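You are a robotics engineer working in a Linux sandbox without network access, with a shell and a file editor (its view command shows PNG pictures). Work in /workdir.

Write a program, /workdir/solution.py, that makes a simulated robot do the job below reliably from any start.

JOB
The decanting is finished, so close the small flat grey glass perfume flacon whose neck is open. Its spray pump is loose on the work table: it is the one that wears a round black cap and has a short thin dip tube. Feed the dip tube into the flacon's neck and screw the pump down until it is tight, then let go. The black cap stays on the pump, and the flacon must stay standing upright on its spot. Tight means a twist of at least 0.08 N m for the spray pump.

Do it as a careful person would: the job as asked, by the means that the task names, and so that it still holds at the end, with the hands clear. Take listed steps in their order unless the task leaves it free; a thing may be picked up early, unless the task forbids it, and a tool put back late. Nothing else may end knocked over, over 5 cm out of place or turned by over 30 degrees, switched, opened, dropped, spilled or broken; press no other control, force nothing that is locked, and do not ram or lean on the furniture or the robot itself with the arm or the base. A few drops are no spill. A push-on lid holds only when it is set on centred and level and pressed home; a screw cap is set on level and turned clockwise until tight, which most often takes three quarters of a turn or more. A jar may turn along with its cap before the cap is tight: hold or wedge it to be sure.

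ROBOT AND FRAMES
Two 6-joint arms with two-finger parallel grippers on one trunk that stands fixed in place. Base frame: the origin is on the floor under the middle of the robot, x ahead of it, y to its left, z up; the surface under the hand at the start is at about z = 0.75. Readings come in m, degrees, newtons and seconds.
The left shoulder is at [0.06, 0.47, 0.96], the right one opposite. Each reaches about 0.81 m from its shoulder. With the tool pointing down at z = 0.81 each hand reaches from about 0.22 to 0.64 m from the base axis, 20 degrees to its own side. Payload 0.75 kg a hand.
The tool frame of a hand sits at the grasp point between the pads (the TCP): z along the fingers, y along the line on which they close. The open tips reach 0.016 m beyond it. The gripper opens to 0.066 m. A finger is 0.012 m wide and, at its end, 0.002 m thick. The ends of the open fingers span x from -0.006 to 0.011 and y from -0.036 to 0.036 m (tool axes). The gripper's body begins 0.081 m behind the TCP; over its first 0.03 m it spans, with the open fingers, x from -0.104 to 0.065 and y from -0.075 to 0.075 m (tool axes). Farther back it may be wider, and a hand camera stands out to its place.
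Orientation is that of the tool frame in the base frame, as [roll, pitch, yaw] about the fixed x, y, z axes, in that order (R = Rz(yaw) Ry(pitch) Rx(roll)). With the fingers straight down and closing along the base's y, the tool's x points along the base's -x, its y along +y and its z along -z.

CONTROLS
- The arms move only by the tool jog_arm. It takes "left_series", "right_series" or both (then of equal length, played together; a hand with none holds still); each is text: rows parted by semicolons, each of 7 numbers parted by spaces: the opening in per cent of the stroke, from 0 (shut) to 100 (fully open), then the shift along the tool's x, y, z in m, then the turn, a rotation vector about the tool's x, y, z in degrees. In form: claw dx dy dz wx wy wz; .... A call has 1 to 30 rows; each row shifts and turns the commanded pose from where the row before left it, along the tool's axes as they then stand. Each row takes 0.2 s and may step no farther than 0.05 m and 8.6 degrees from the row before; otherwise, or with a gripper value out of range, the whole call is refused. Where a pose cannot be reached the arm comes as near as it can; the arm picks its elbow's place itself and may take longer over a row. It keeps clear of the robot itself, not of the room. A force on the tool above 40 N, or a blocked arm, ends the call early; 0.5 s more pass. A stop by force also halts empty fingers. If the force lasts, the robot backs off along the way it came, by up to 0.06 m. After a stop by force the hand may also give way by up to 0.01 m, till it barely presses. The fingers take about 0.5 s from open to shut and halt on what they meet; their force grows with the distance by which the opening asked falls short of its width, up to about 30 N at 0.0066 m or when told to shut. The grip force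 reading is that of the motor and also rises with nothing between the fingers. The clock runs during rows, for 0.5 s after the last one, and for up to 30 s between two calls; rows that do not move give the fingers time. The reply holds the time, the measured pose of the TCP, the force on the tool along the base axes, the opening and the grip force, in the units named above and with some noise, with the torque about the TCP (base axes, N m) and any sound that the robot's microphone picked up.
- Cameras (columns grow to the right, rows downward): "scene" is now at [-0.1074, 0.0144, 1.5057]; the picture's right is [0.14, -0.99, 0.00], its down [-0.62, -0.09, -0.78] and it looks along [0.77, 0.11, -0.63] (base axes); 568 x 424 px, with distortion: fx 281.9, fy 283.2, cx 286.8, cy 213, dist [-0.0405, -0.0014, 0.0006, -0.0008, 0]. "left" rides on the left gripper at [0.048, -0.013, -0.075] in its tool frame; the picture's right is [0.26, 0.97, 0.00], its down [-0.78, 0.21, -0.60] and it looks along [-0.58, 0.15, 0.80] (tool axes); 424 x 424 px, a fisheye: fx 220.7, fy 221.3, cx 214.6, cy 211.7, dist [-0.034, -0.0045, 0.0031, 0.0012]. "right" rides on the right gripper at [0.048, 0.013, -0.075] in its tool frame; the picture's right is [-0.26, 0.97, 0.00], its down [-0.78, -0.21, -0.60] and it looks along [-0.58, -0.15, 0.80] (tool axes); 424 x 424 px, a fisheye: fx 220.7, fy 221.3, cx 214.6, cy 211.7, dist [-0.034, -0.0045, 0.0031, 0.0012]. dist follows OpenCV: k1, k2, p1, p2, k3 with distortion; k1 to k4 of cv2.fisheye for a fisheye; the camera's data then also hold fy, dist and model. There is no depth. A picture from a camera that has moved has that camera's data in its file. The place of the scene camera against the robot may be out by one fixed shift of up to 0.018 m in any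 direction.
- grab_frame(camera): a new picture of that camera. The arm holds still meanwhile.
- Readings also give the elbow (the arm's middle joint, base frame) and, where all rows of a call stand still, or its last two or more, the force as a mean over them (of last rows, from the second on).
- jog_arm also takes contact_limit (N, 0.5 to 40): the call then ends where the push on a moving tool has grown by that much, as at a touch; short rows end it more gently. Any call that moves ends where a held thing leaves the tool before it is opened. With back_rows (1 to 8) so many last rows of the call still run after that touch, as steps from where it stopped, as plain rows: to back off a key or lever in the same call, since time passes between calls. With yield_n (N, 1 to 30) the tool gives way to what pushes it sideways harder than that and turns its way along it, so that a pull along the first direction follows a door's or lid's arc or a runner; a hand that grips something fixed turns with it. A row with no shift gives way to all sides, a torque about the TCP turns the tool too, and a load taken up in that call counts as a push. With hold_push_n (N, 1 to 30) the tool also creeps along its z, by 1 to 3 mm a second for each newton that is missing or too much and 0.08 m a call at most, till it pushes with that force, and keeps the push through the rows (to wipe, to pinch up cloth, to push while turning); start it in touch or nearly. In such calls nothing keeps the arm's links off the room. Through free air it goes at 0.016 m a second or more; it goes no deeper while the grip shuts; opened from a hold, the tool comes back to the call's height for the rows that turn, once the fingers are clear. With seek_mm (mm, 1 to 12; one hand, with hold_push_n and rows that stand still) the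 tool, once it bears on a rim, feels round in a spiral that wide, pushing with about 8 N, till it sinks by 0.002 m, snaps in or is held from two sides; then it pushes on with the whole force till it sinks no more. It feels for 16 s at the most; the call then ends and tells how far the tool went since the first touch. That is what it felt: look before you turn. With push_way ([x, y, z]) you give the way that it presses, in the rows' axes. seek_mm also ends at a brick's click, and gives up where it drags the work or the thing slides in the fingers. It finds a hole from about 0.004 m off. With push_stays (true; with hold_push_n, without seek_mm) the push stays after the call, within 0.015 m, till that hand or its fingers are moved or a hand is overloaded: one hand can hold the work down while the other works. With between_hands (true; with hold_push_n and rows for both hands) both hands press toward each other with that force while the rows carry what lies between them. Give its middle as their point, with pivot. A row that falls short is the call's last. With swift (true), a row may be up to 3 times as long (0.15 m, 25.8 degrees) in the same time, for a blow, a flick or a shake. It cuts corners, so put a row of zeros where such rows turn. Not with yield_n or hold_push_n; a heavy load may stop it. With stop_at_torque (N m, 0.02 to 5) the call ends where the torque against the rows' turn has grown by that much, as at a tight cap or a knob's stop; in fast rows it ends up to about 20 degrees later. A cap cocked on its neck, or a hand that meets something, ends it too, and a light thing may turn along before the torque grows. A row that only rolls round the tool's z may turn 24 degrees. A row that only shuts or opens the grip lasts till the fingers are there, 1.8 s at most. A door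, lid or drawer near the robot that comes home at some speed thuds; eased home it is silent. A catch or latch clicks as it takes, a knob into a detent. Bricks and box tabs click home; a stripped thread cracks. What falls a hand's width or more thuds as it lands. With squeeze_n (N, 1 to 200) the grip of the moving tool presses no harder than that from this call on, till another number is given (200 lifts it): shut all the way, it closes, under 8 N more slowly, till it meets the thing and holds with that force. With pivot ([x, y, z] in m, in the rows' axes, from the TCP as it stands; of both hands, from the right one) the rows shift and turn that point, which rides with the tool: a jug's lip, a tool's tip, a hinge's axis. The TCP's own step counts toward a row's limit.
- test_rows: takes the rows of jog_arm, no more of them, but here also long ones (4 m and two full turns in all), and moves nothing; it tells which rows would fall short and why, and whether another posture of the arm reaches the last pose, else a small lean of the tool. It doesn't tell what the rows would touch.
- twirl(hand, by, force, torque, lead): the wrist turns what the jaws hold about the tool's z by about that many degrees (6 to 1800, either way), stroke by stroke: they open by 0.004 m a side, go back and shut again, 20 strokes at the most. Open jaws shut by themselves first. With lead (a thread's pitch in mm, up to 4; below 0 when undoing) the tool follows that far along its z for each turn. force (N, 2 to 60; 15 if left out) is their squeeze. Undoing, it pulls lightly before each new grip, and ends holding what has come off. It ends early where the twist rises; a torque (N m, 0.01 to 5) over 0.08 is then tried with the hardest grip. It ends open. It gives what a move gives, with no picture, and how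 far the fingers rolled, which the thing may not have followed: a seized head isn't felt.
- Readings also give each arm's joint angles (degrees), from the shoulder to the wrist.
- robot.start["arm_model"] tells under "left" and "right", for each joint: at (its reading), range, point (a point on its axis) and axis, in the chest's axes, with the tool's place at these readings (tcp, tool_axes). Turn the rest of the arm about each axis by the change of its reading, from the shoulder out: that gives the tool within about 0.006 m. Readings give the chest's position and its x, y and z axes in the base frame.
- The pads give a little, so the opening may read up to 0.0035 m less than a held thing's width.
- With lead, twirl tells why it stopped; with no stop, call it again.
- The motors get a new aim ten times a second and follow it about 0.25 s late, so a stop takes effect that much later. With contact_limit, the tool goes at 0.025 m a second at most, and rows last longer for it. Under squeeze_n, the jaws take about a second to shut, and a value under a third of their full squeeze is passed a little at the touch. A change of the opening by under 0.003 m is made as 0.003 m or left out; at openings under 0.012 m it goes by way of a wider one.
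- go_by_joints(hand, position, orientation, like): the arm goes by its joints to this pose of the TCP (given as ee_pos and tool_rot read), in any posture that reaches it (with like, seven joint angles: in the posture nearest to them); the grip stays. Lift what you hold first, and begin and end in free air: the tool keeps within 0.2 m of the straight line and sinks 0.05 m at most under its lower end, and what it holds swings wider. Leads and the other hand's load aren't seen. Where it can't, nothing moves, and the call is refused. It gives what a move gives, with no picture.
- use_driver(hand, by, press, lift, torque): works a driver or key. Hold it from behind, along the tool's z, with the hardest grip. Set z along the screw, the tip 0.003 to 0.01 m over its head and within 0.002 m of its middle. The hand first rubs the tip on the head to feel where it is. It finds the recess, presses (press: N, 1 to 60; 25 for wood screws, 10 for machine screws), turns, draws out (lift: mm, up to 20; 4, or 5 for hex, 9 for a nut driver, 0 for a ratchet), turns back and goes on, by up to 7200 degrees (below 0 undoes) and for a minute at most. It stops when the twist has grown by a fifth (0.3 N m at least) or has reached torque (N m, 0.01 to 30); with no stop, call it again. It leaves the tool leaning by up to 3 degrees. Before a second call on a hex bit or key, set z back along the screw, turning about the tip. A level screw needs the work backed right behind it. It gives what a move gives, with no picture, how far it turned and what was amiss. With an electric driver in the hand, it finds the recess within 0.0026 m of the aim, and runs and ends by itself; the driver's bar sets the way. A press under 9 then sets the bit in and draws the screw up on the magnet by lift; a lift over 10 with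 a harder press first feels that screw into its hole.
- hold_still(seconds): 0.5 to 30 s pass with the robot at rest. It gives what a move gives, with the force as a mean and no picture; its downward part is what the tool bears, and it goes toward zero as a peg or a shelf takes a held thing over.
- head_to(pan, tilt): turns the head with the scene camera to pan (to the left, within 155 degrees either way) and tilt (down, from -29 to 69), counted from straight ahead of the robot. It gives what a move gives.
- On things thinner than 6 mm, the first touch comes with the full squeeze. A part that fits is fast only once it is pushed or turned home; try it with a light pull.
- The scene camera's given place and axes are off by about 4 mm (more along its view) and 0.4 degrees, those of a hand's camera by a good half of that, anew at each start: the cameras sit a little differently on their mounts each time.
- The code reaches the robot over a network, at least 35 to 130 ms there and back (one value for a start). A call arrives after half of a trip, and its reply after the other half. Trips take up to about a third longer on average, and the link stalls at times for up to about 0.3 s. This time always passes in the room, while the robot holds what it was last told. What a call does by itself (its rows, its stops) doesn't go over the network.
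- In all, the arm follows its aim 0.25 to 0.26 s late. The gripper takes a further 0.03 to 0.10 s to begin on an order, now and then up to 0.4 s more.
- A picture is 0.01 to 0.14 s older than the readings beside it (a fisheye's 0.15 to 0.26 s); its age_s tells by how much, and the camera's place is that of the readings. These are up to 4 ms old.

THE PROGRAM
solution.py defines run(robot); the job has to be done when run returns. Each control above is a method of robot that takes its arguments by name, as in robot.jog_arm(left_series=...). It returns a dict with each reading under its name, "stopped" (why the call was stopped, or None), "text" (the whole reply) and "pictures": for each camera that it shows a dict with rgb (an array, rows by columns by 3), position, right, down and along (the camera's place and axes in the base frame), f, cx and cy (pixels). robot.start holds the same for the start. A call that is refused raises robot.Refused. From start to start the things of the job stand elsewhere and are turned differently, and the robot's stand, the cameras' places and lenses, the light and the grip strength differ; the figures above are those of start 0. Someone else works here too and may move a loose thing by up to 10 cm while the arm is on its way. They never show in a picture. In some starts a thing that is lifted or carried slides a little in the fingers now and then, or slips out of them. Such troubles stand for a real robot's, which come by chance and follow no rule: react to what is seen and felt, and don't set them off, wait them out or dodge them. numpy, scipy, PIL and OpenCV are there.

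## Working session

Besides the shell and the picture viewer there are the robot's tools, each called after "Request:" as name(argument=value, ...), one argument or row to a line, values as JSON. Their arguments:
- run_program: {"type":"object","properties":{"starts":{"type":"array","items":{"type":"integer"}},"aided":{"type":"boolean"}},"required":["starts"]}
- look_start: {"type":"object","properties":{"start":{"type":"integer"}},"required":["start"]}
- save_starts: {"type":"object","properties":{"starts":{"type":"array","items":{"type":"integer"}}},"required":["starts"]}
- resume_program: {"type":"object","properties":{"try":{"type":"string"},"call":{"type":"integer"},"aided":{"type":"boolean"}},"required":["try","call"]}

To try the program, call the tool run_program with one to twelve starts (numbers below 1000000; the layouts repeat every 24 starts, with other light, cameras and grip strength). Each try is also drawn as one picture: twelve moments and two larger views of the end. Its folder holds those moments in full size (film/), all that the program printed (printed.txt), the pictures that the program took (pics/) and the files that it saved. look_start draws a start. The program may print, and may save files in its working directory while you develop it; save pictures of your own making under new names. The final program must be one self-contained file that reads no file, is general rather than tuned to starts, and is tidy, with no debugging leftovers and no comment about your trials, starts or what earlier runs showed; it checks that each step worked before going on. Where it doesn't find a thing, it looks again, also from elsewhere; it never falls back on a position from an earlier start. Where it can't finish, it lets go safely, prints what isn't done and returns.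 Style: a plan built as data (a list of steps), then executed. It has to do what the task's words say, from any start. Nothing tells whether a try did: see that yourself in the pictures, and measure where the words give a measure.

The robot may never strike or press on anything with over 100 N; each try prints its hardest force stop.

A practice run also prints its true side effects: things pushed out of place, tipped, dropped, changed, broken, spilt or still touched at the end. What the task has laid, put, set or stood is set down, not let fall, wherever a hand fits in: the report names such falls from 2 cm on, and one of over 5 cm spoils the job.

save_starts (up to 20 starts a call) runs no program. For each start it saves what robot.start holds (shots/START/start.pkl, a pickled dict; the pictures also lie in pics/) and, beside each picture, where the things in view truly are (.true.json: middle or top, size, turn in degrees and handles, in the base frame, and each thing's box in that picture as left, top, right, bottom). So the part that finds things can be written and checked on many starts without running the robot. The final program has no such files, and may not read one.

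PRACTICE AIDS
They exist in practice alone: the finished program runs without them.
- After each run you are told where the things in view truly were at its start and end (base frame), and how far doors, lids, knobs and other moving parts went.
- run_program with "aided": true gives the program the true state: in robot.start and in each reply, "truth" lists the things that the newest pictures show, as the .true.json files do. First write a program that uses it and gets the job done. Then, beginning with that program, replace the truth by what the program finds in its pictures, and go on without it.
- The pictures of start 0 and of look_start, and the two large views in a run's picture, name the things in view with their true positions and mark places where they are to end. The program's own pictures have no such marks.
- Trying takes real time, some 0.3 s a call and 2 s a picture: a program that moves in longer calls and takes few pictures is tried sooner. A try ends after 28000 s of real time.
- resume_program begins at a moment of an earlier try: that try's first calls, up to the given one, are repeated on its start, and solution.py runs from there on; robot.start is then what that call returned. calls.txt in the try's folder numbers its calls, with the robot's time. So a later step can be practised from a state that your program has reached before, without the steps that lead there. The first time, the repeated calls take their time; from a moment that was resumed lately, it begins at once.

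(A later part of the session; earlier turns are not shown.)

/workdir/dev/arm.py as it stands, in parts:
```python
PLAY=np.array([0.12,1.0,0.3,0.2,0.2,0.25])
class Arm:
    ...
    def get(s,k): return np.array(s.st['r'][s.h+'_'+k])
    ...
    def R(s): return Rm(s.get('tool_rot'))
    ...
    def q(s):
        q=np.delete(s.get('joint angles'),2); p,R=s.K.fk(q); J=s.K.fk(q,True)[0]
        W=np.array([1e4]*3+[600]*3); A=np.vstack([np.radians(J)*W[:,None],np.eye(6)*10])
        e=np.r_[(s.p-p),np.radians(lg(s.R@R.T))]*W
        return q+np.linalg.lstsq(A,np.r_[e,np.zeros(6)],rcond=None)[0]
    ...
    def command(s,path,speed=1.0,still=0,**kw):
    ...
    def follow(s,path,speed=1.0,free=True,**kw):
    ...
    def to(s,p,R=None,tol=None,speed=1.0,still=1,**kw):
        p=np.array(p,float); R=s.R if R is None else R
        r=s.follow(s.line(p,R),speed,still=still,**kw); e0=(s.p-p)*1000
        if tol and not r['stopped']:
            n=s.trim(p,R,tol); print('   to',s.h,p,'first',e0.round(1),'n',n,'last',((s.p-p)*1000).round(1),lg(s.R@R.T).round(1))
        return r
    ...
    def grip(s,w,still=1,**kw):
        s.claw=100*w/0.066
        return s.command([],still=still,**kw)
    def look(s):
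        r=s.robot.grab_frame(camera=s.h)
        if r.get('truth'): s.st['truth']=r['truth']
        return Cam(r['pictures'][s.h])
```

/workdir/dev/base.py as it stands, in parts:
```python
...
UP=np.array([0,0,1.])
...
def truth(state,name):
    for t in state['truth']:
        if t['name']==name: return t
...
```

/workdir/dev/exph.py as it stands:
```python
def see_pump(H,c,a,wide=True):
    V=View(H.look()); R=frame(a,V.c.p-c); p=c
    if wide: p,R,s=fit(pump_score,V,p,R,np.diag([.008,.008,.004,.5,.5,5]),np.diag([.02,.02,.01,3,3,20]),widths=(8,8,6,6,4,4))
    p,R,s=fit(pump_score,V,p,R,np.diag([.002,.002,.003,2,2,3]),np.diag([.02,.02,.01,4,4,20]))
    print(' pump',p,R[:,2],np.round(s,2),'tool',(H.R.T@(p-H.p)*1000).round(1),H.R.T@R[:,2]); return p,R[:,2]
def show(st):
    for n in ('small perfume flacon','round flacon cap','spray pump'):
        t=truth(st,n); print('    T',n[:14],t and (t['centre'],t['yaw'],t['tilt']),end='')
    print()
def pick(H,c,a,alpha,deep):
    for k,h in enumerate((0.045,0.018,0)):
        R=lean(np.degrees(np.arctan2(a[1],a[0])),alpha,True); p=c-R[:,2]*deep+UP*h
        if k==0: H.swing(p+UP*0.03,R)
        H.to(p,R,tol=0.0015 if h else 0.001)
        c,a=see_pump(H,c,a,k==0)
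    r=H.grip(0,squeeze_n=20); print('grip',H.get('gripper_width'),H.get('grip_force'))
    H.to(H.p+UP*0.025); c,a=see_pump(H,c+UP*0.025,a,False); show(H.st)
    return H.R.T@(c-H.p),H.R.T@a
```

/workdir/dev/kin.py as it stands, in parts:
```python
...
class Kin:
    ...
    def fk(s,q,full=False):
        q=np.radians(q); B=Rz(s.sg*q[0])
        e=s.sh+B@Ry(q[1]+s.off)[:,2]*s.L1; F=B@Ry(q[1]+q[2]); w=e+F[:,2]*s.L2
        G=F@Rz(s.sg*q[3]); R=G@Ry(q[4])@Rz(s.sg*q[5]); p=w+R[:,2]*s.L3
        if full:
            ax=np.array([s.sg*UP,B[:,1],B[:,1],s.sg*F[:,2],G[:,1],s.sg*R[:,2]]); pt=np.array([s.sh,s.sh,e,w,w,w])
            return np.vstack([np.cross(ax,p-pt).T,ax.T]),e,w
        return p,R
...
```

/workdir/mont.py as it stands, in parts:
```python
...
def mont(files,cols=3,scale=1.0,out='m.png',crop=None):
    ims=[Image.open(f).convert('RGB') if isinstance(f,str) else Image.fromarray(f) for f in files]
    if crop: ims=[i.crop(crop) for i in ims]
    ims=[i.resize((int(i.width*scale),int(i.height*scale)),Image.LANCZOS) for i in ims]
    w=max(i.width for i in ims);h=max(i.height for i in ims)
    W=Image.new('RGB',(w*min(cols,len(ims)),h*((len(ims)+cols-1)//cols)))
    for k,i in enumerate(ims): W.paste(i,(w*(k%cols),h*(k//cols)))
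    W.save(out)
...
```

View /workdir/start0/pics/000_scene.png

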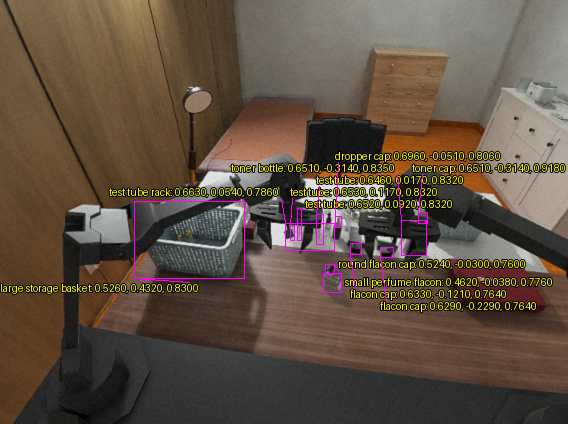

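```bash
cd /workdir; ls runs/013_start22 runs/013_start22/* | head -80; cat runs/013_start22/printed.txt; cat mont.py an3.py cam.py; cat shots/22/pics/000_left.true.json | head -60
```

```text
runs/013_start22/calls.txt
runs/013_start22/film.png
runs/013_start22/printed.txt
runs/013_start22/solution.py

runs/013_start22:
calls.txt
film
film.png
pics
printed.txt
solution.py

runs/013_start22/film:
00_105s.png
01_116s.png
02_131s.png
03_138s.png
04_154s.png
05_162s.png
06_180s.png
07_190s.png
08_215s.png
09_226s.png
10_251s.png
11_261s.png

runs/013_start22/pics:
221_left.json
221_left.png
226_right.json
226_right.png
230_right.json
230_right.png
234_right.json
234_right.png
239_right.json
239_right.png
243_right.json
243_right.png
247_right.json
247_right.png
251_right.json
251_right.png
255_left.json
255_left.png
265_right.json
265_right.png
270_left.json
270_left.png
279_right.json
279_right.png
282_right.json
282_right.png
 pump [0.3139 0.0476 0.8079] [ 0.0612 -0.0068 -0.9981] [ 0.65 -0.13] tool [6.4 3.7 8.7] [-0.0539  0.0003  0.9985]
   to left [0.3125 0.0459 0.8175] first [ 0.8 -0.5 -2.6] n 1 last [-0.1  0.3  0.9] [-0.1 -0.3 -0.3]
push 24 [ 3.  -6.  18.9] [ 0.   0.5 -0.3] [ 0.0585  3.1812  1.0238 -0.1208  0.5205  0.4977]
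    T small perfume  ([0.311, 0.038, 0.776], 13.0, 0)    T round flacon c ([0.311, 0.038, 0.809], 50.0, 1)    T spray pump None
turn -2 {} went 1.4 [ 1.9 -5.1 20. ] -0.08 []
turn 32 {'stop_at_torque': 0.04} went -30.3 [ 4.9 -8.8  2.6] -0.1 ['stopped in row 8 (left hand): the torque grew by the amount asked; the commanded pose is now the measured one']
    T small perfume  ([0.31, 0.038, 0.776], 13.0, 0)    T round flacon c ([0.31, 0.038, 0.809], 28.0, 0)    T spray pump None
push 24 [ 1.6 -2.7  1.3] [0.  0.  0.1] [ 0.081   3.178   1.0958 -0.0624  0.3953 -0.1559]
turn -2 {} went 1.8 [ 0.5 -1.9  1.9] -0.08 []
turn 32 {'stop_at_torque': 0.07} went -31.0 [ 4.8 -6.6  2. ] 0.04 []
    T small perfume  ([0.309, 0.037, 0.776], -2.0, 0)    T round flacon c ([0.309, 0.037, 0.809], 0.0, 1)    T spray pump None
push 24 [ 3.5 -5.7  2.6] [ 0.  -0.1  0.1] [ 0.0676  3.1706  1.1098 -0.1953  0.4895  0.0978]
turn -2 {} went 1.2 [ 0.6 -1.6  1.3] -0.08 []
turn 32 {'stop_at_torque': 0.1} went -31.3 [ 3.4 -6.6  2.3] 0.04 []
    T small perfume  ([0.307, 0.036, 0.776], -15.0, 0)    T round flacon c ([0.306, 0.036, 0.809], -31.0, 1)    T spray pump None
push 24 [ 2.5 -7.6  2. ] [0. 0. 0.] [ 0.0027  3.1673  1.0979 -0.2989  0.5563  0.0561]
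turn -2 {} went 1.3 [ 2.6 -6.5  2.1] -0.05 []
turn 32 {'stop_at_torque': 0.14} went -31.0 [-1.2  1.6  1.7] 0.1 []
    T small perfume  ([0.305, 0.038, 0.776], -28.0, 1)    T round flacon c ([0.305, 0.038, 0.809], -60.0, 1)    T spray pump None
push 24 [ 3.8 -6.8  2.5] [0.4 0.1 0. ] [-0.0163  3.179   1.0655 -0.101   0.2713  0.0014]
turn -2 {} went 1.1 [-6.5  8.5  1.1] 0.0 []
turn 32 {'stop_at_torque': 0.2} went -31.2 [-1.4 -0.5  1.4] 0.01 []
    T small perfume  ([0.305, 0.039, 0.777], -56.0, 1)    T round flacon c ([0.304, 0.039, 0.809], -90.0, 2)    T spray pump None
push 24 [-5.5  6.8 -0.3] [ 0.  -0.1  0. ] [-0.003   3.1577  1.11   -0.2004  0.1597 -0.0022]
turn -140 {} went 139.0 [-1.6  2.8  0.7] -0.15 []
    T small perfume  ([0.312, 0.039, 0.776], 81.0, 1)    T round flacon c ([0.312, 0.039, 0.809], 49.0, 2)    T spray pump None
 pump [0.3171 0.0387 0.8041] [-0.0086  0.0642 -0.9979] [ 0.77 -0.19] tool [-1.6  1.4 31. ] [-0.0958 -0.0514  0.9941]
   to left [0.3191 0.0396 0.8175] first [ 4.2 -6.  19.4] n 3 last [-0.9  1.  -1.6] [-0.   0.1 -0.1]
push 18 [-5.8 10.3 15.8] [ 0.   0.3 -0.7] [ 0.139   5.2579  2.1028 -0.073   0.3843 -0.7171]
turn -180 {} went 179.7 [ 5.7 -8.6 14.9] -0.04 []
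    T small perfume  ([0.316, 0.035, 0.776], 82.0, 2)    T round flacon c ([0.315, 0.035, 0.81], -146.0, 2)    T spray pump None
 pump [0.3169 0.0416 0.8055] [ 0.0233  0.0261 -0.9994] [0.84 0.04] tool [-1.7  3.1  8.7] [-0.039  -0.0245  0.9989]
   to left [0.3189 0.0425 0.8175] first [ 0.2  0.8 -3.4] n 3 last [0.4 0.4 0.5] [-0.3 -0.2 -0. ]
push 18 [ 0.5  1.1 16.9] [0.1 0.2 0. ] [ 0.307   5.31    1.8523  0.2598  0.5908 -0.3647]
turn -120 {} went 119.2 [ 1.9  0.2 17.8] -0.03 []
    T small perfume  ([0.316, 0.035, 0.776], 82.0, 1)    T round flacon c ([0.316, 0.035, 0.811], -26.0, 2)    T spray pump None
    T small perfume  ([0.315, 0.041, 0.777], 83.0, 2)    T round flacon c ([0.314, 0.04, 0.811], -25.0, 2)    T spray pump None
import sys,glob
from PIL import Image
def mont(files,cols=3,scale=1.0,out='m.png',crop=None):
    ims=[Image.open(f).convert('RGB') if isinstance(f,str) else Image.fromarray(f) for f in files]
    if crop: ims=[i.crop(crop) for i in ims]
    ims=[i.resize((int(i.width*scale),int(i.height*scale)),Image.LANCZOS) for i in ims]
    w=max(i.width for i in ims);h=max(i.height for i in ims)
    W=Image.new('RGB',(w*min(cols,len(ims)),h*((len(ims)+cols-1)//cols)))
    for k,i in enumerate(ims): W.paste(i,(w*(k%cols),h*(k//cols)))
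    W.save(out)
if __name__=='__main__':
    mont(sys.argv[3:],int(sys.argv[1]),float(sys.argv[2]))
from cam import *
from mont import mont
import glob
def rect(f,P,half=0.042,n=420):
    C=load(f); a=P-C.p; a/=np.linalg.norm(a); r=np.cross(a,[0,0,1]); r/=np.linalg.norm(r); d=np.cross(a,r)
    g=np.linspace(-half,half,n); X=P+g[None,:,None]*r+g[:,None,None]*d
    uv=C.proj(X).astype(np.float32)
    return cv2.remap(C.rgb,uv[...,0],uv[...,1],cv2.INTER_CUBIC)
if __name__=='__main__':
    o=[]
    for run,P,n in (('007_start10',[0.441,-0.063,0.776],['034_right','037_right','062_left','064_left']),('007_start4',[0.444,0.059,0.776],['038_right','040_right','067_left','069_left'])):
        o+=[rect(f'runs/{run}/pics/{k}',np.array(P)) for k in n]
    mont(o,4)
import numpy as np, json, cv2
from PIL import Image
from scipy.spatial.transform import Rotation as Rot
class Cam:
    def __init__(s,d,rgb=None):
        s.d=d; s.p=np.array(d['position'],float)
        R=np.column_stack([d['right'],d['down'],d['along']]); u,_,v=np.linalg.svd(R); s.R=u@v
        s.rgb=rgb if rgb is not None else d.get('rgb'); s.fish=d['model']=='fisheye'
        s.K=np.array([[d['f'],0,d['cx']],[0,d['fy'],d['cy']],[0,0,1]]); s.D=np.array(d['dist'],float)
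    def proj(s,P):
        P=np.asarray(P,float); c=(P-s.p)@s.R; x,y,z=c[...,0],c[...,1],c[...,2]; k=s.D
        if s.fish:
            r=np.hypot(x,y)+1e-12; t=np.arctan2(r,z); t2=t*t
            g=t*(1+t2*(k[0]+t2*(k[1]+t2*(k[2]+t2*k[3]))))/r; u,v=x*g,y*g
        else:
            x=x/z;y=y/z;r2=x*x+y*y;g=1+r2*(k[0]+r2*(k[1]+r2*k[4]))
            u=x*g+2*k[2]*x*y+k[3]*(r2+2*x*x); v=y*g+k[2]*(r2+2*y*y)+2*k[3]*x*y
        return np.stack([u*s.K[0,0]+s.K[0,2],v*s.K[1,1]+s.K[1,2]],-1)
    def ray(s,uv):
        uv=np.asarray(uv,float); sh=uv.shape[:-1]; q=uv.reshape(-1,2)
        if s.fish:
            x=(q[:,0]-s.K[0,2])/s.K[0,0]; y=(q[:,1]-s.K[1,2])/s.K[1,1]; r=np.hypot(x,y)+1e-12; t=r.copy(); k=s.D
            for _ in range(8):
                t2=t*t; t=r/(1+t2*(k[0]+t2*(k[1]+t2*(k[2]+t2*k[3]))))
            d=np.column_stack([x/r*np.sin(t),y/r*np.sin(t),np.cos(t)])
        else:
            n=cv2.undistortPoints(q[:,None],s.K,s.D)[:,0]; d=np.column_stack([n,np.ones(len(n))]); d/=np.linalg.norm(d,axis=1)[:,None]
        return (d@s.R.T).reshape(*sh,3)
    def plane(s,uv,z):
        d=s.ray(uv); return s.p+d*((z-s.p[2])/d[...,2])[...,None]
def load(path):
    path=path.replace('.png','')
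    return Cam(json.load(open(path+'.json')),np.array(Image.open(path+'.png').convert('RGB')))
{"time_s": 0.0, "things": [{"name": "small perfume flacon", "centre": [0.34, 0.069, 0.776], "size": [0.054, 0.023, 0.052], "yaw": 49.0, "tilt": 0, "foot_top_z": [0.75, 0.802], "box": [111, 55, 156, 94]}, {"name": "round flacon cap", "centre": [0.474, 0.02, 0.76], "size": [0.022, 0.022, 0.028], "yaw": -114.0, "tilt": 90, "foot_top_z": [0.747, 0.774], "box": [98, 129, 114, 149]}, {"name": "toner cap", "centre": [0.601, -0.264, 0.918], "size": [0.028, 0.028, 0.022], "yaw": 178.0, "tilt": 0, "foot_top_z": [0.907, 0.929]}, {"name": "test tube", "centre": [0.603, 0.167, 0.832], "size": [0.015, 0.015, 0.15], "yaw": 90.0, "tilt": 0, "foot_top_z": [0.757, 0.907], "box": [146, 204, 170, 261]}, {"name": "flacon cap", "centre": [0.583, -0.071, 0.764], "size": [0.033, 0.023, 0.029], "yaw": 84.0, "tilt": 90, "foot_top_z": [0.753, 0.776]}, {"name": "test tube", "centre": [0.602, 0.142, 0.832], "size": [0.015, 0.015, 0.15], "yaw": 90.0, "tilt": 0, "foot_top_z": [0.757, 0.907], "box": [132, 201, 160, 258]}, {"name": "flacon cap", "centre": [0.579, -0.179, 0.764], "size": [0.038, 0.023, 0.029], "yaw": 93.0, "tilt": 90, "foot_top_z": [0.753, 0.776], "box": [32, 162, 48, 173]}, {"name": "test tube", "centre": [0.6, 0.117, 0.832], "size": [0.015, 0.015, 0.15], "yaw": 90.0, "tilt": 0, "foot_top_z": [0.757, 0.907], "box": [119, 197, 149, 254]}, {"name": "test tube", "centre": [0.596, 0.067, 0.832], "size": [0.015, 0.015, 0.15], "yaw": 90.0, "tilt": 0, "foot_top_z": [0.757, 0.907]}, {"name": "test tube", "centre": [0.598, 0.092, 0.832], "size": [0.015, 0.015, 0.15], "yaw": 90.0, "tilt": 0, "foot_top_z": [0.757, 0.907], "box": [110, 195, 138, 250]}, {"name": "toner bottle", "centre": [0.601, -0.264, 0.835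], "size": [0.049, 0.049, 0.17], "yaw": 178.0, "tilt": 0, "foot_top_z": [0.75, 0.92], "box": [12, 161, 31, 178]}, {"name": "dropper cap", "centre": [0.647, 0.0, 0.806], "size": [0.021, 0.021, 0.096], "yaw": 125.0, "tilt": 0, "foot_top_z": [0.758, 0.854]}, {"name": "sample cap", "centre": [0.633, -0.239, 0.815], "size": [0.013, 0.013, 0.02], "yaw": 90.0, "tilt": 0, "foot_top_z": [0.805, 0.825]}, {"name": "large storage basket", "centre": [0.476, 0.482, 0.83], "size": [0.31, 0.2, 0.16], "yaw": 89.0, "tilt": 0, "foot_top_z": [0.75, 0.91], "box": [251, 135, 412, 288]}, {"name": "white wiping cloth", "centre": [0.475, 0.42, 0.754], "corners": [[0.411, 0.477, 0.754], [0.429, 0.348, 0.755], [0.538, 0.364, 0.754], [0.52, 0.492, 0.754]], "top_z": 0.755, "own_corners": [[0.538, 0.364, 0.754], [0.52, 0.492, 0.754], [0.411, 0.477, 0.754], [0.429, 0.348, 0.755]], "lies_open": 1.0, "box": [279, 170, 328, 201]}, {"name": "black perfume flacon", "centre": [0.636, -0.077, 0.764], "size": [0.065, 0.029, 0.094], "yaw": 84.0, "tilt": 90, "foot_top_z": [0.75, 0.779]}]}
```

```bash
cd /workdir; cat an1.py an2.py; for d in runs/*; do echo $d $(ls $d | tr '\n' ' ') $(ls $d/pics 2>/dev/null | wc -l); done; cat runs/007_start10/solution.py | tail -50
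```

```text
exec(open('dev/base.py').read()); exec(open('dev/kin.py').read())
np.set_printoptions(precision=2,suppress=True,linewidth=160)
log=pickle.load(open('runs/006_start2/log.pkl','rb')); S=pickle.load(open('shots/2/start.pkl','rb'))
for h in ('right','left'):
    K=Kin(S,h); E=[];T=[]
    for k,(hh,tag,qc,r) in enumerate(log):
        if hh!=h: continue
        q=np.delete(r[h+'_joint angles'],2); J=K.fk(q,True)[0]; tau=-J.T@np.r_[r[h+'_ft_force'],r[h+'_ft_torque']]
        q2=K.ik(np.array(r[h+'_ee_pos']),Rm(r[h+'_tool_rot']),q)
        if h=='right' and k<36: print(tag,qc-q,tau,(K.fk(q)[0]-r[h+'_ee_pos'])*1000)
        E.append(qc-q);T.append(tau)
    E=np.array(E);T=np.array(T)
    for j in range(6):
        a=np.polyfit(E[:,j],T[:,j],1); print(h,j,'k Nm/deg',a,'res',np.std(T[:,j]-np.polyval(a,E[:,j])).round(3),'range',np.percentile(E[:,j],[3,20,80,97]))
from cam import *
from mont import mont
def crop(f,c,h=50,s=4):
    C=load(f); im=C.rgb; 
    M=np.array([[s,0,-(c[0]-h)*s],[0,s,-(c[1]-h)*s]],float)
    x=cv2.GaussianBlur(im.astype(np.float32),(0,0),0.8)+8; l=np.log(x)
    g=(2*l[...,1]-l[...,0]-l[...,2]); r=l[...,0]-l[...,1]
    W=lambda a:cv2.warpAffine(a,M,(2*h*s,2*h*s),flags=cv2.INTER_CUBIC)
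    def gray(a):
        a=W(a); lo,hi=np.percentile(a,[1,99]); return np.repeat(np.clip((a-lo)/(hi-lo)*255,0,255).astype(np.uint8)[...,None],3,2)
    return W(im),gray(g),gray(-r)
L=[crop('runs/007_start10/pics/024_right',(212,135)),crop('runs/007_start10/pics/049_left',(222,138)),crop('runs/007_start4/pics/055_left',(214,148)),crop('runs/007_start4/pics/024_right',(214,135))]
mont([l[k] for k in range(3) for l in L],4)
runs/003_start9 calls.txt film film.png pics printed.txt solution.py 24
runs/004_start9 calls.txt film film.png pics printed.txt solution.py 8
runs/005_start2 calls.txt film film.png pics printed.txt solution.py 6
runs/005_start9 calls.txt film film.png pics printed.txt solution.py 6
runs/006_start2 calls.txt film film.png log.pkl pics printed.txt solution.py 6
runs/007_start10 calls.txt film film.png pics printed.txt solution.py 36
runs/007_start4 calls.txt film film.png pics printed.txt solution.py 36
runs/008_start22 calls.txt film film.png g.pkl pics printed.txt solution.py 44
runs/009_start22 calls.txt film film.png pics printed.txt solution.py 10
runs/010_start22 calls.txt film film.png pics printed.txt solution.py 22
runs/011_start22 calls.txt film film.png pics printed.txt solution.py 30
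runs/012_start22 calls.txt film film.png pics printed.txt solution.py 30
runs/013_start22 calls.txt film film.png pics printed.txt solution.py 26
        for i in range(n):
            e=p-s.p; w=lg(R@s.R.T)
            if np.linalg.norm(e)<tol and np.linalg.norm(w)<0.8: break
            q=s.q; J=np.radians(s.K.fk(q,True)[0]); W=np.array([1/0.0003]*3+[57.3/0.5]*3)
            b=np.r_[e,np.radians(w)]*W; A=J*W[:,None]; best=None
            for keep in ([0,1,2,3,4,5],[0,2,3,4,5],[0,3,4,5]):
                M=np.vstack([A[:,keep],np.eye(len(keep))*0.7]); bb=np.r_[b,np.zeros(len(keep))]
                x=np.linalg.lstsq(M,bb,rcond=None)[0]; d=np.zeros(6); d[keep]=x
                c=((M@x-bb)**2).sum()+((d*s.side<-0.03)*np.array([0,3,1,0,0,0])).sum()
                if best is None or c<best[0]: best=c,d
            s.follow([q+best[1]],still=1,**kw)
        return i
    def to(s,p,R=None,tol=None,speed=1.0,still=1,**kw):
        p=np.array(p,float); R=s.R if R is None else R
        r=s.follow(s.line(p,R),speed,still=still,**kw); e0=(s.p-p)*1000
        if tol and not r['stopped']:
            n=s.trim(p,R,tol); print('   to',s.h,p,'first',e0.round(1),'n',n,'last',((s.p-p)*1000).round(1),lg(s.R@R.T).round(1))
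        return r
    def swing(s,p,R,**kw):
        q=s.q; o=[x for x in s.K.ik_all(np.array(p,float),R) if s.K.margin(x)>3]
        if not o: print('no ik',p); return None
        return s.follow([min(o,key=lambda x:np.abs(x-q).sum())],still=1,**kw)
    def grip(s,w,still=1,**kw):
        s.claw=100*w/0.066
        return s.command([],still=still,**kw)
    def look(s):
        r=s.robot.grab_frame(camera=s.h)
        if r.get('truth'): s.st['truth']=r['truth']
        return Cam(r['pictures'][s.h])
def run(robot):
    st={'r':robot.start,'truth':robot.start['truth']}; L=Arm(robot,'left',st); A=Arm(robot,'right',st)
    F=np.array(truth(st,'small perfume flacon')['centre']); yaw=truth(st,'small perfume flacon')['yaw']; P=np.array(truth(st,'round flacon cap')['centre'])
    robot.head_to(pan=0,tilt=55)
    A.swing([0.33,-0.13,0.97],lean(25,22)); L.swing([0.33,0.13,0.97],lean(-25,22))
    A.look(); L.look(); robot.grab_frame(camera='scene')
    for x in (0.12,0.18,0.21,0.24):
        q=A.q; path=[A.K.ik(np.array([x,-0.1,z]),lean(60,0),q) for z in (0.97,0.9,0.86,0.83,0.8,0.77)]
        print(x,robot.test_rows(right_series=';'.join(A.rows(path)[:30]))['text'][:330])
    for H,O,sg in ((A,L,-1),(L,A,1)):
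        O.swing([0.25,-sg*0.25,1.0],lean(sg*50,10))
        d=P-H.K.sh; az=np.degrees(np.arctan2(d[1],d[0]))
        H.swing(P-hd(az)*0.03+UP*0.12,lean(az,30)); H.look()
        d=F-H.K.sh; az=np.degrees(np.arctan2(d[1],d[0])); N=F+UP*0.026
        H.swing(N+UP*0.10-hd(az)*0.02,lean(az,20)); H.look()
        H.to(N+UP*0.035-hd(az)*0.01,lean(az,15),tol=0.0006); H.look()
        H.swing(N+UP*0.052,lean(az+20,60)); H.look()
        H.to(N+UP*0.052+[0.002,-0.002,-0.002],lean(az+20,60),tol=0.0006)
        H.to(N+UP*0.025,lean(az+20,60),tol=0.0006); H.look()
        H.to(N+UP*0.02-hd(az+20)*0.04,lean(az+20,60)); H.look()
        H.to(N+UP*0.10-hd(az+20)*0.04,lean(az+20,60))
```

```bash
cd /workdir; python3 -c "
from mont import mont
import glob
f=sorted(glob.glob('runs/008_start22/pics/*.png')); print(f)
mont(f[:12],4,0.9)"
```

```text
['runs/008_start22/pics/000_left.png', 'runs/008_start22/pics/000_right.png', 'runs/008_start22/pics/000_scene.png', 'runs/008_start22/pics/004_left.png', 'runs/008_start22/pics/011_left.png', 'runs/008_start22/pics/018_left.png', 'runs/008_start22/pics/022_left.png', 'runs/008_start22/pics/032_left.png', 'runs/008_start22/pics/035_left.png', 'runs/008_start22/pics/037_left.png', 'runs/008_start22/pics/041_left.png', 'runs/008_start22/pics/044_left.png', 'runs/008_start22/pics/050_right.png', 'runs/008_start22/pics/053_right.png', 'runs/008_start22/pics/055_right.png', 'runs/008_start22/pics/057_right.png', 'runs/008_start22/pics/063_right.png', 'runs/008_start22/pics/070_right.png', 'runs/008_start22/pics/073_right.png', 'runs/008_start22/pics/076_right.png', 'runs/008_start22/pics/080_right.png', 'runs/008_start22/pics/081_left.png']
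```

View /workdir/m.png

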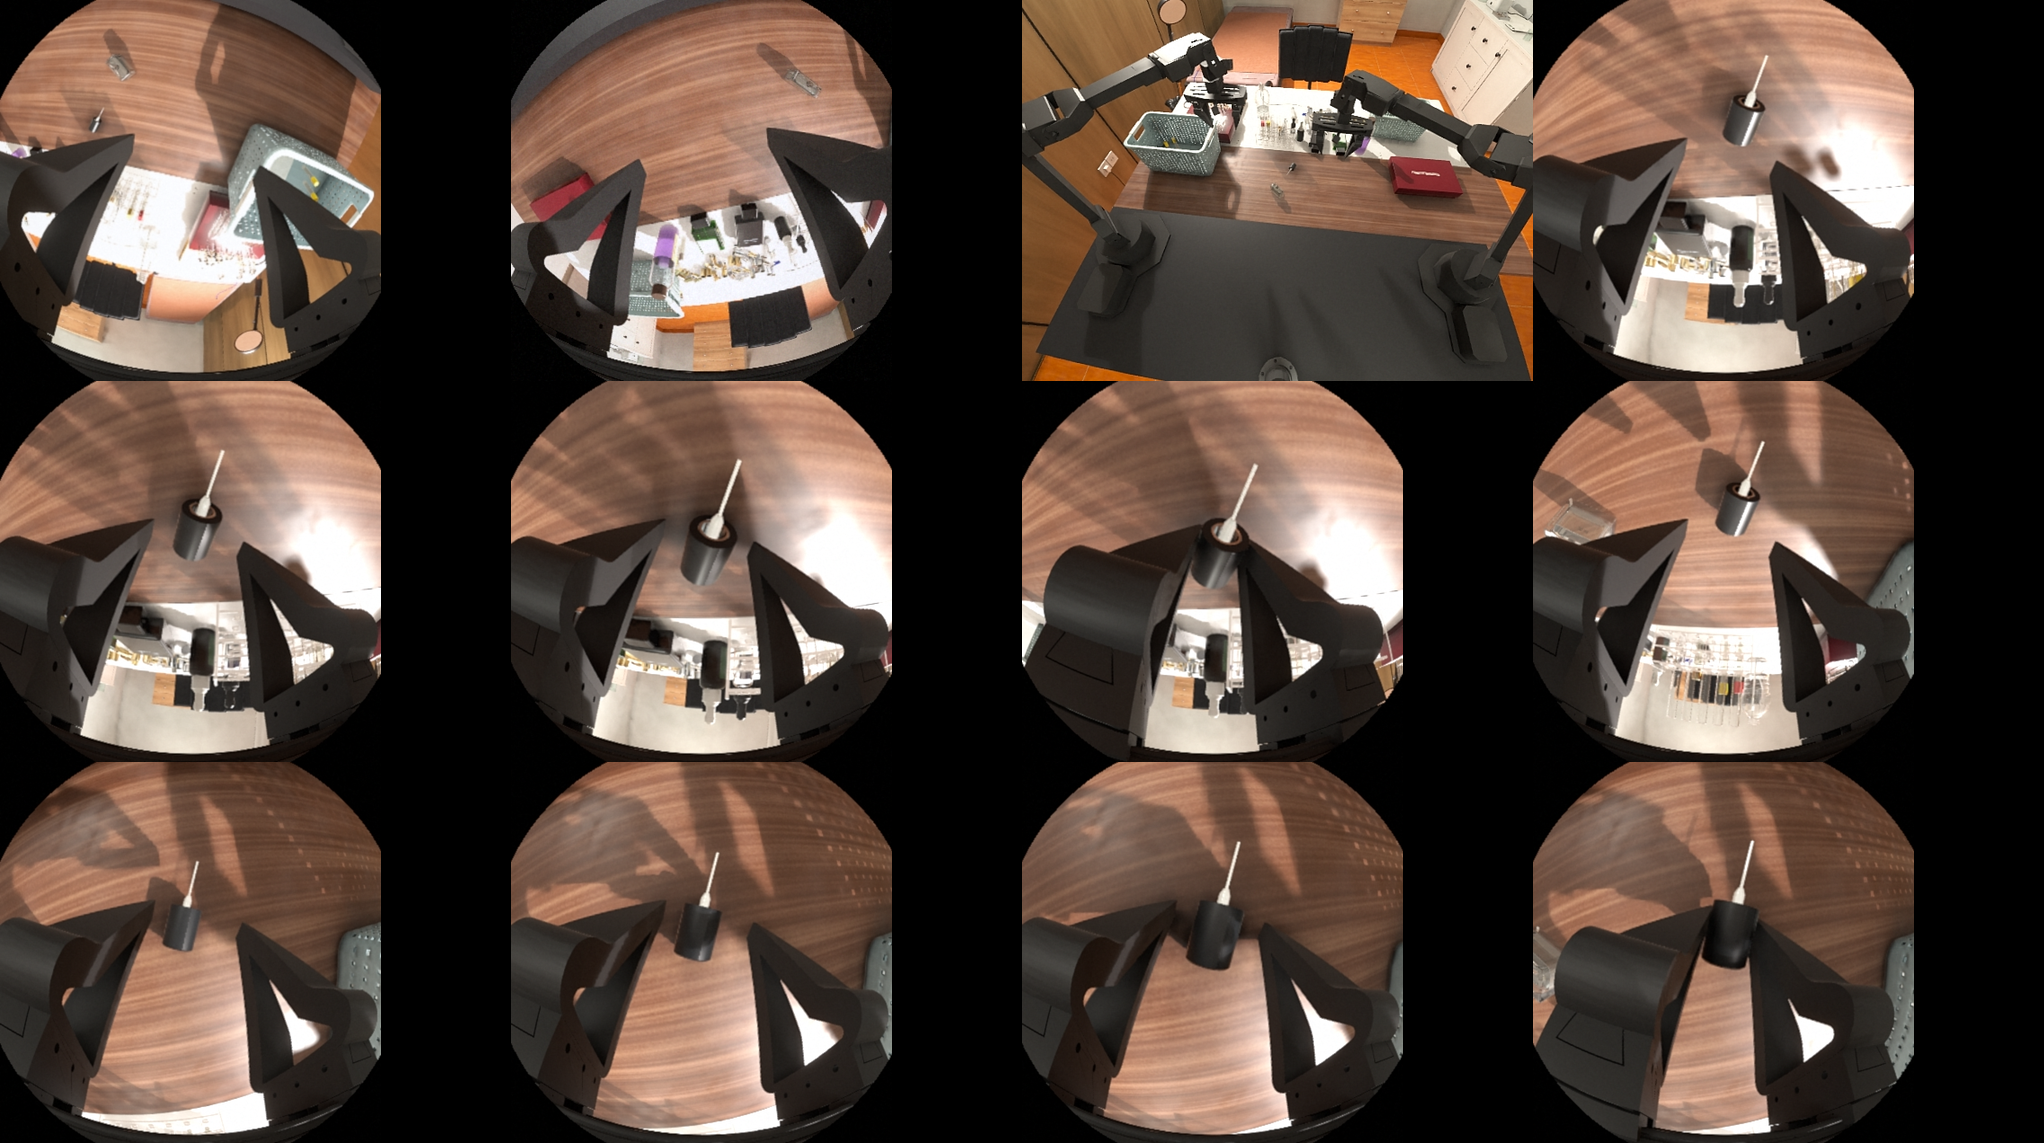

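```bash
cd /workdir; cat > dev/exp3.py <<'EOF'
def extra(r):
    ks=('time','left_','right_','chest','head','left joints','right joints')
    return [l for l in r['text'].split('\n') if not l.startswith(ks)]
def run(robot):
    st={'r':robot.start,'truth':robot.start.get('truth')}; L=Arm(robot,'left',st); A=Arm(robot,'right',st); H=L; H.claw=0
    def back(q6):
        H.grip(0.034,still=2); q=H.q; q[5]=q6; H.follow([q],still=1)
        c,a=see_pump(H,H.p+H.R[:,2]*0.009,-UP,False); c=c-H.R@[-0.001,0.002,0]; c[2]=0.8175
        H.to(c,tol=0.001); H.grip(0,squeeze_n=30)
    def push(F):
        p0=H.p; J=H.K.fk(H.q,True)[0]; tau=-J[2]; base=H.q+H.mid+PLAY*np.sign(tau); k=np.array([5,5.4,7,1,1,1.])
        base=np.where(np.abs(tau)>0.05,base,H.qc)
        H.command([base+tau*F/k],still=1); print('push',F,H.get('ft_force'),((H.p-p0)*1000).round(1))
    def turn(d,**kw):
        rate=kw.pop('rate',20); still=kw.pop('still',0)
        rows=['0 0 0 0 0 0 %.3f'%(d/abs(d)*rate)]*int(abs(d)/rate)+['0 0 0 0 0 0 0']*still; q0=H.q
        r=st['r']=robot.jog_arm(left_series=';'.join(rows),**kw); q=H.q
        if r['stopped']: H.qc=q; H.side[:]=0
        else: H.qc[5]-=d
        print('turn',d,kw,'went',(q-q0)[5].round(1),'lag',(H.qc-q)[5].round(2),H.get('ft_force'),'tz',(H.get('ft_torque')@H.R[:,2]).round(3),extra(r))
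    def relax(): H.command([np.r_[(H.q+H.mid)[:5],H.qc[5]]])
    back(100); push(26); A.look(); show(st)
    for T in (0.05,0.08,0.11,0.15,0.2):
        turn(-1,rate=1); turn(32,rate=4,stop_at_torque=T,still=3); A.look(); show(st)
        if H.get('ft_force')[2]<16: push(26)
    relax(); H.grip(0.034,still=2)
    turn(-20,rate=4,still=3); turn(20,rate=4,still=3); turn(-1,rate=1); turn(32,rate=4,stop_at_torque=0.02,still=3)
    r=robot.twirl(hand='left',by=90,force=30,torque=0.08,lead=2); print(r['text']); st['r']=r; A.look(); show(st)
EOF
cat dev/base.py dev/kin.py dev/arm.py dev/vis.py dev/exph.py dev/exp3.py > solution.py
```

```text
(no output)
```

Request:
resume_program(
  try="runs/012_start22",
  call=185,
  aided=true,
)

```text
start 22: the program ran to its end; ended at 267 s after 36 calls; force stops 0; side effects: none; picture: runs/014_start22/film.png
truly, at the start (base frame, m): small perfume flacon middle [0.34, 0.069, 0.776], turned 49.0 degrees; round flacon cap middle [0.474, 0.02, 0.76], turned -114.0 degrees; toner cap middle [0.601, -0.264, 0.918], turned 178.0 degrees; test tube middle [0.603, 0.167, 0.832], turned 90.0 degrees; flacon cap middle [0.583, -0.071, 0.764], turned 84.0 degrees; test tube middle [0.602, 0.142, 0.832], turned 90.0 degrees; flacon cap middle [0.579, -0.179, 0.764], turned 93.0 degrees; test tube middle [0.6, 0.117, 0.832], turned 90.0 degrees; test tube middle [0.596, 0.067, 0.832], turned 90.0 degrees; test tube middle [0.598, 0.092, 0.832], turned 90.0 degrees; toner bottle middle [0.601, -0.264, 0.835], turned 178.0 degrees; dropper cap middle [0.647, 0.0, 0.806], turned 125.0 degrees; sample cap middle [0.633, -0.239, 0.815], turned 90.0 degrees; large storage basket middle [0.476, 0.482, 0.83], turned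 89.0 degrees; white wiping cloth middle [0.475, 0.42, 0.754], its own corners [[0.538, 0.364, 0.754], [0.52, 0.492, 0.754], [0.411, 0.477, 0.754], [0.429, 0.348, 0.755]], 100% lying open; black perfume flacon middle [0.636, -0.077, 0.764], turned 84.0 degrees
truly, at the end (base frame, m): small perfume flacon middle [0.339, 0.033, 0.776], turned -115.0 degrees; round flacon cap middle [0.339, 0.033, 0.809], turned 145.0 degrees; test tube middle [0.596, 0.067, 0.832], turned 90.0 degrees; flacon cap middle [0.583, -0.071, 0.764], turned 84.0 degrees; test tube middle [0.598, 0.092, 0.832], turned 90.0 degrees; test tube middle [0.6, 0.117, 0.832], turned 90.0 degrees; test tube middle [0.602, 0.142, 0.832], turned 90.0 degrees; test tube rack middle [0.613, 0.104, 0.786], turned 86.0 degrees; test tube middle [0.603, 0.167, 0.832], turned 90.0 degrees; flacon cap middle [0.579, -0.179, 0.764], turned 93.0 degrees; dropper cap middle [0.647, 0.0, 0.806], turned 125.0 degrees; dropper bottle middle [0.647, 0.0, 0.785], turned 125.0 degrees; black perfume flacon middle [0.636, -0.077, 0.764], turned 84.0 degrees; dropper cap middle [0.666, 0.035, 0.804], turned 120.0 degrees; dropper bottle middle [0.666, 0.035, 0.783], turned 120.0 degrees; green perfume flacon middle [0.631, -0.176, 0.764], turned 93.0 degrees
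0.1 -2.3]
turn -1 {} went 1.1 lag -0.5 [-3.   4.3 19.8] tz -0.002 []
turn 32 {'stop_at_torque': 0.08} went -31.6 lag -0.95 [-3.4  2.4 22. ] tz -0.111 []
    T small perfume  ([0.314, 0.035, 0.776], -2.0, 1)    T round flacon c ([0.314, 0.036, 0.809], 0.0, 1)    T spray pump None
turn -1 {} went 0.2 lag -0.15 [-4.1  3.6 21.6] tz 0.029 []
turn 32 {'stop_at_torque': 0.11} went -30.9 lag -1.23 [-2.1 -0.9 24.5] tz -0.148 []
    T small perfume  ([0.313, 0.038, 0.776], -5.0, 0)    T round flacon c ([0.313, 0.038, 0.809], -31.0, 0)    T spray pump None
turn -1 {} went 0.1 lag -0.31 [-2.4 -1.1 24.3] tz -0.019 []
turn 32 {'stop_at_torque': 0.15} went -31.3 lag -1.01 [-5.4  1.8 25.6] tz -0.136 []
    T small perfume  ([0.314, 0.039, 0.776], -6.0, 0)    T round flacon c ([0.314, 0.039, 0.809], -62.0, 0)    T spray pump None
turn -1 {} went -0.0 lag -0.01 [-3.3 -3.5 26.2] tz 0.048 []
turn 32 {'stop_at_torque': 0.2} went -30.6 lag 0.0 [-1.2 -0.3  2.5] tz 0.06 ['stopped in row 11 (left hand): the torque grew by the amount asked; the commanded pose is now the measured one']
    T small perfume  ([0.315, 0.039, 0.776], -8.0, 0)    T round flacon c ([0.315, 0.039, 0.809], -93.0, 0)    T spray pump None
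push 26 [ 2.2 -3.2 30.5] [0.4 0.3 0. ]
turn -20 {} went 19.8 lag 0.06 [-1.5  0.4  0.5] tz 0.07 []
turn 20 {} went -19.4 lag -0.49 [-1.5  1.   1.8] tz -0.059 []
turn -1 {} went 0.5 lag 0.01 [-1.3  0.   3.4] tz 0.051 []
turn 32 {'stop_at_torque': 0.02} went -31.4 lag -0.61 [ 2.9 -6.6  5.1] tz -0.042 []
time: 266.8
left_ee_pos: [0.3157, 0.0359, 0.8112]
left_tool_rot: [-179.7, 0.7, 6.3]
left_ft_force: [-2.6, 3.6, -0.6]
left_mean force: [-1.8, 4.09, 0.61]
left_ft_torque: [-0.23, -0.06, 0.01]
left_gripper_width: 0.0
left_grip_force: 26.1
left_joint angles: [59.3, 40.4, 0.0, 77.2, 0.5, 62.9, -114.6]
left_elbow: [0.182, 0.264, 1.15]
right_ee_pos: [0.2613, -0.0395, 0.8167]
right_tool_rot: [180.0, 55.4, -129.8]
right_ft_force: [0.8, -0.3, 0.3]
right_mean force: [0.16, 0.06, -0.06]
right_ft_torque: [-0.01, -0.02, 0.0]
right_gripper_width: 0.066
right_grip_force: 0.1
right_joint angles: [72.5, 27.0, 0.0, 127.3, -144.5, 32.6, 162.1]
right_elbow: [0.117, -0.2899, 1.2]
chest position: [-0.0, 0.0001, 0.96]
chest axes: [[1.0, 0.0, 0.0], [0.0, 1.0, 0.0], [0.0, 0.0, 1.0]]
head pan, tilt: [6.1, 57.2]
fingers rolled: 60.0
strokes: 1
stopped: the grip shut on nothing
    T small perfume  ([0.339, 0.033, 0.776], -115.0, 0)    T round flacon c ([0.339, 0.033, 0.809], 145.0, 0)    T spray pump None
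```

```bash
cd /workdir; head -30 runs/014_start22/printed.txt; python3 -c "
from mont import mont
import glob
f=sorted(glob.glob('runs/014_start22/film/*.png')); print(f)
mont(f[6:12],3,1)"
```

```text
 pump [0.326  0.0435 0.7956] [ 0.1427  0.1826 -0.9728] [0.05 0.6 ] tool [-6.1 -2.9 20.9] [-0.2185  0.0499  0.9746]
   to left [0.3265 0.0413 0.8175] first [-0.4 -1.5  3.9] n 3 last [ 0.  -0.7  0.2] [-0.   0.4  0.2]
push 26 [ 4.3 -6.1 19.8] [ 0.5  0.7 -2.4]
    T small perfume  ([0.318, 0.028, 0.776], 6.0, 1)    T round flacon c ([0.318, 0.029, 0.809], 43.0, 1)    T spray pump None
turn -1 {} went 0.7 lag 0.96 [ 6.6 -7.9 20.7] tz 0.012 []
turn 32 {'stop_at_torque': 0.05} went -25.1 lag 0.0 [ 5.  -8.7  1.3] tz 0.121 ['stopped in row 8 (left hand): the torque grew by the amount asked; the commanded pose is now the measured one']
    T small perfume  ([0.316, 0.031, 0.776], 3.0, 2)    T round flacon c ([0.316, 0.033, 0.809], 30.0, 2)    T spray pump None
push 26 [ 2.5 -3.2 21.5] [-0.1  0.1 -2.3]
turn -1 {} went 1.1 lag -0.5 [-3.   4.3 19.8] tz -0.002 []
turn 32 {'stop_at_torque': 0.08} went -31.6 lag -0.95 [-3.4  2.4 22. ] tz -0.111 []
    T small perfume  ([0.314, 0.035, 0.776], -2.0, 1)    T round flacon c ([0.314, 0.036, 0.809], 0.0, 1)    T spray pump None
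turn -1 {} went 0.2 lag -0.15 [-4.1  3.6 21.6] tz 0.029 []
turn 32 {'stop_at_torque': 0.11} went -30.9 lag -1.23 [-2.1 -0.9 24.5] tz -0.148 []
    T small perfume  ([0.313, 0.038, 0.776], -5.0, 0)    T round flacon c ([0.313, 0.038, 0.809], -31.0, 0)    T spray pump None
turn -1 {} went 0.1 lag -0.31 [-2.4 -1.1 24.3] tz -0.019 []
turn 32 {'stop_at_torque': 0.15} went -31.3 lag -1.01 [-5.4  1.8 25.6] tz -0.136 []
    T small perfume  ([0.314, 0.039, 0.776], -6.0, 0)    T round flacon c ([0.314, 0.039, 0.809], -62.0, 0)    T spray pump None
turn -1 {} went -0.0 lag -0.01 [-3.3 -3.5 26.2] tz 0.048 []
turn 32 {'stop_at_torque': 0.2} went -30.6 lag 0.0 [-1.2 -0.3  2.5] tz 0.06 ['stopped in row 11 (left hand): the torque grew by the amount asked; the commanded pose is now the measured one']
    T small perfume  ([0.315, 0.039, 0.776], -8.0, 0)    T round flacon c ([0.315, 0.039, 0.809], -93.0, 0)    T spray pump None
push 26 [ 2.2 -3.2 30.5] [0.4 0.3 0. ]
turn -20 {} went 19.8 lag 0.06 [-1.5  0.4  0.5] tz 0.07 []
turn 20 {} went -19.4 lag -0.49 [-1.5  1.   1.8] tz -0.059 []
turn -1 {} went 0.5 lag 0.01 [-1.3  0.   3.4] tz 0.051 []
turn 32 {'stop_at_torque': 0.02} went -31.4 lag -0.61 [ 2.9 -6.6  5.1] tz -0.042 []
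time: 266.8
left_ee_pos: [0.3157, 0.0359, 0.8112]
left_tool_rot: [-179.7, 0.7, 6.3]
left_ft_force: [-2.6, 3.6, -0.6]
left_mean force: [-1.8, 4.09, 0.61]
['runs/014_start22/film/00_188s.png', 'runs/014_start22/film/01_198s.png', 'runs/014_start22/film/02_198s.png', 'runs/014_start22/film/03_209s.png', 'runs/014_start22/film/04_209s.png', 'runs/014_start22/film/05_220s.png', 'runs/014_start22/film/06_220s.png', 'runs/014_start22/film/07_232s.png', 'runs/014_start22/film/08_232s.png', 'runs/014_start22/film/09_267s.png', 'runs/014_start22/film/10_267s.png', 'runs/014_start22/film/11_267s.png']
```

View /workdir/m.png

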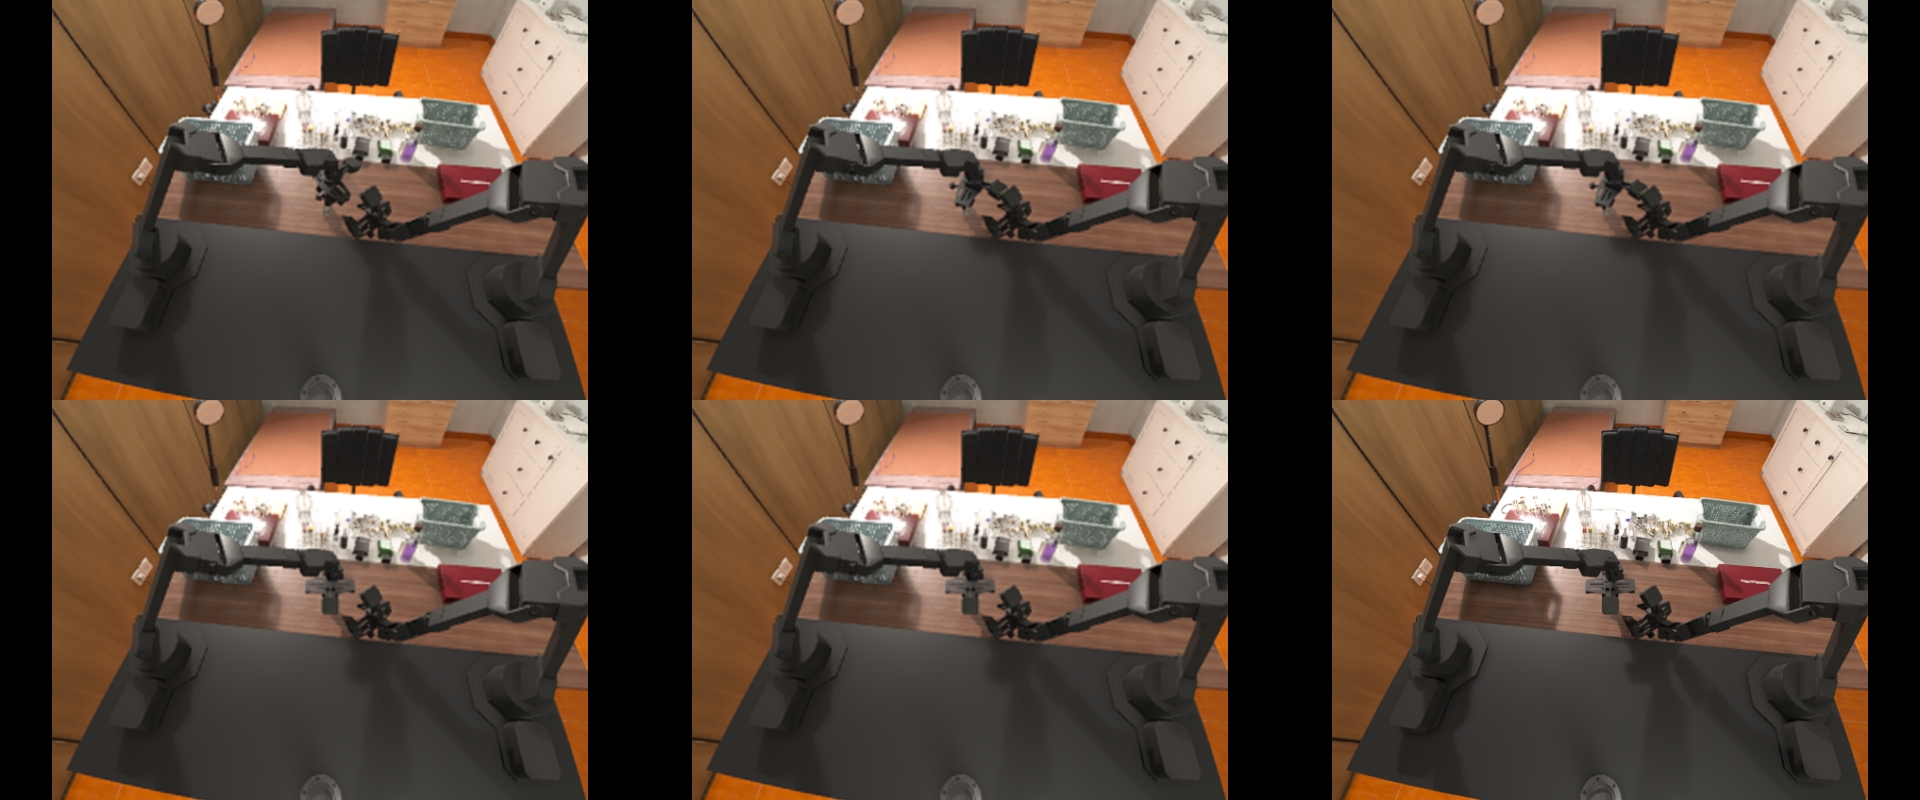

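```bash
cd /workdir; cat > dev/exp3.py <<'EOF'
def run(robot):
    st={'r':robot.start,'truth':robot.start.get('truth')}; L=Arm(robot,'left',st); A=Arm(robot,'right',st); H=L; H.claw=0
    def yaws():
        A.look(); a=truth(st,'small perfume flacon'); b=truth(st,'round flacon cap'); print('     flacon',a['centre'],a['yaw'],a['tilt'],'cap',b['centre'],b['yaw'])
    def push(F):
        p0=H.p; J=H.K.fk(H.q,True)[0]; tau=-J[2]; base=H.q+H.mid+PLAY*np.sign(tau); k=np.array([5,5.4,7,1,1,1.])
        base=np.where(np.abs(tau)>0.05,base,H.qc); t=base+tau*F/k; t[5]=H.qc[5]
        H.command([t],still=1); print('push',F,H.get('ft_force'),((H.p-p0)*1000).round(1))
    def state():
        return '%.2f/%.2f'%((H.qc-H.q)[5],H.get('ft_torque')@H.R[:,2])
    def turn(d,n=1,wait=False,**kw):
        o=[]
        for i in range(n):
            rows=['%.1f 0 0 0 0 0 %.3f'%(H.claw,d/2)]*2
            r=st['r']=robot.jog_arm(left_series=';'.join(rows),**kw); H.qc[5]-=d; o.append(state()+(' STOP' if r['stopped'] else ''))
        if wait:
            for t in (0.5,0.5,1,3): st['r']=robot.hold_still(seconds=t); o.append('w'+state())
        print('turn',d,' '.join(o),'Fz',H.get('ft_force')[2],'grip',H.get('grip_force'))
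    def relax(): H.command([np.r_[(H.q+H.mid)[:5],H.qc[5]]])
    A.to(A.p-A.R[:,2]*0.04+UP*0.01)
    print(H.q); H.grip(0.034,still=2); q=H.q; q[5]=120; H.follow([q],still=1)
    turn(6,4,True); turn(-6,4,True)
    H.grip(0,squeeze_n=30); yaws()
    for F in (14,24,33):
        push(F); turn(6,5,F==24); yaws()
    push(24)
    for S in (2,3,4,6,8):
        H.grip(0.028,still=1); H.grip(0,squeeze_n=S); turn(6,4); yaws()
    relax(); H.grip(0.034,still=2,squeeze_n=30)
    turn(6,3); turn(-6,3)
EOF
cat dev/base.py dev/kin.py dev/arm.py dev/vis.py dev/exph.py dev/exp3.py > solution.py
```

```text
(no output)
```

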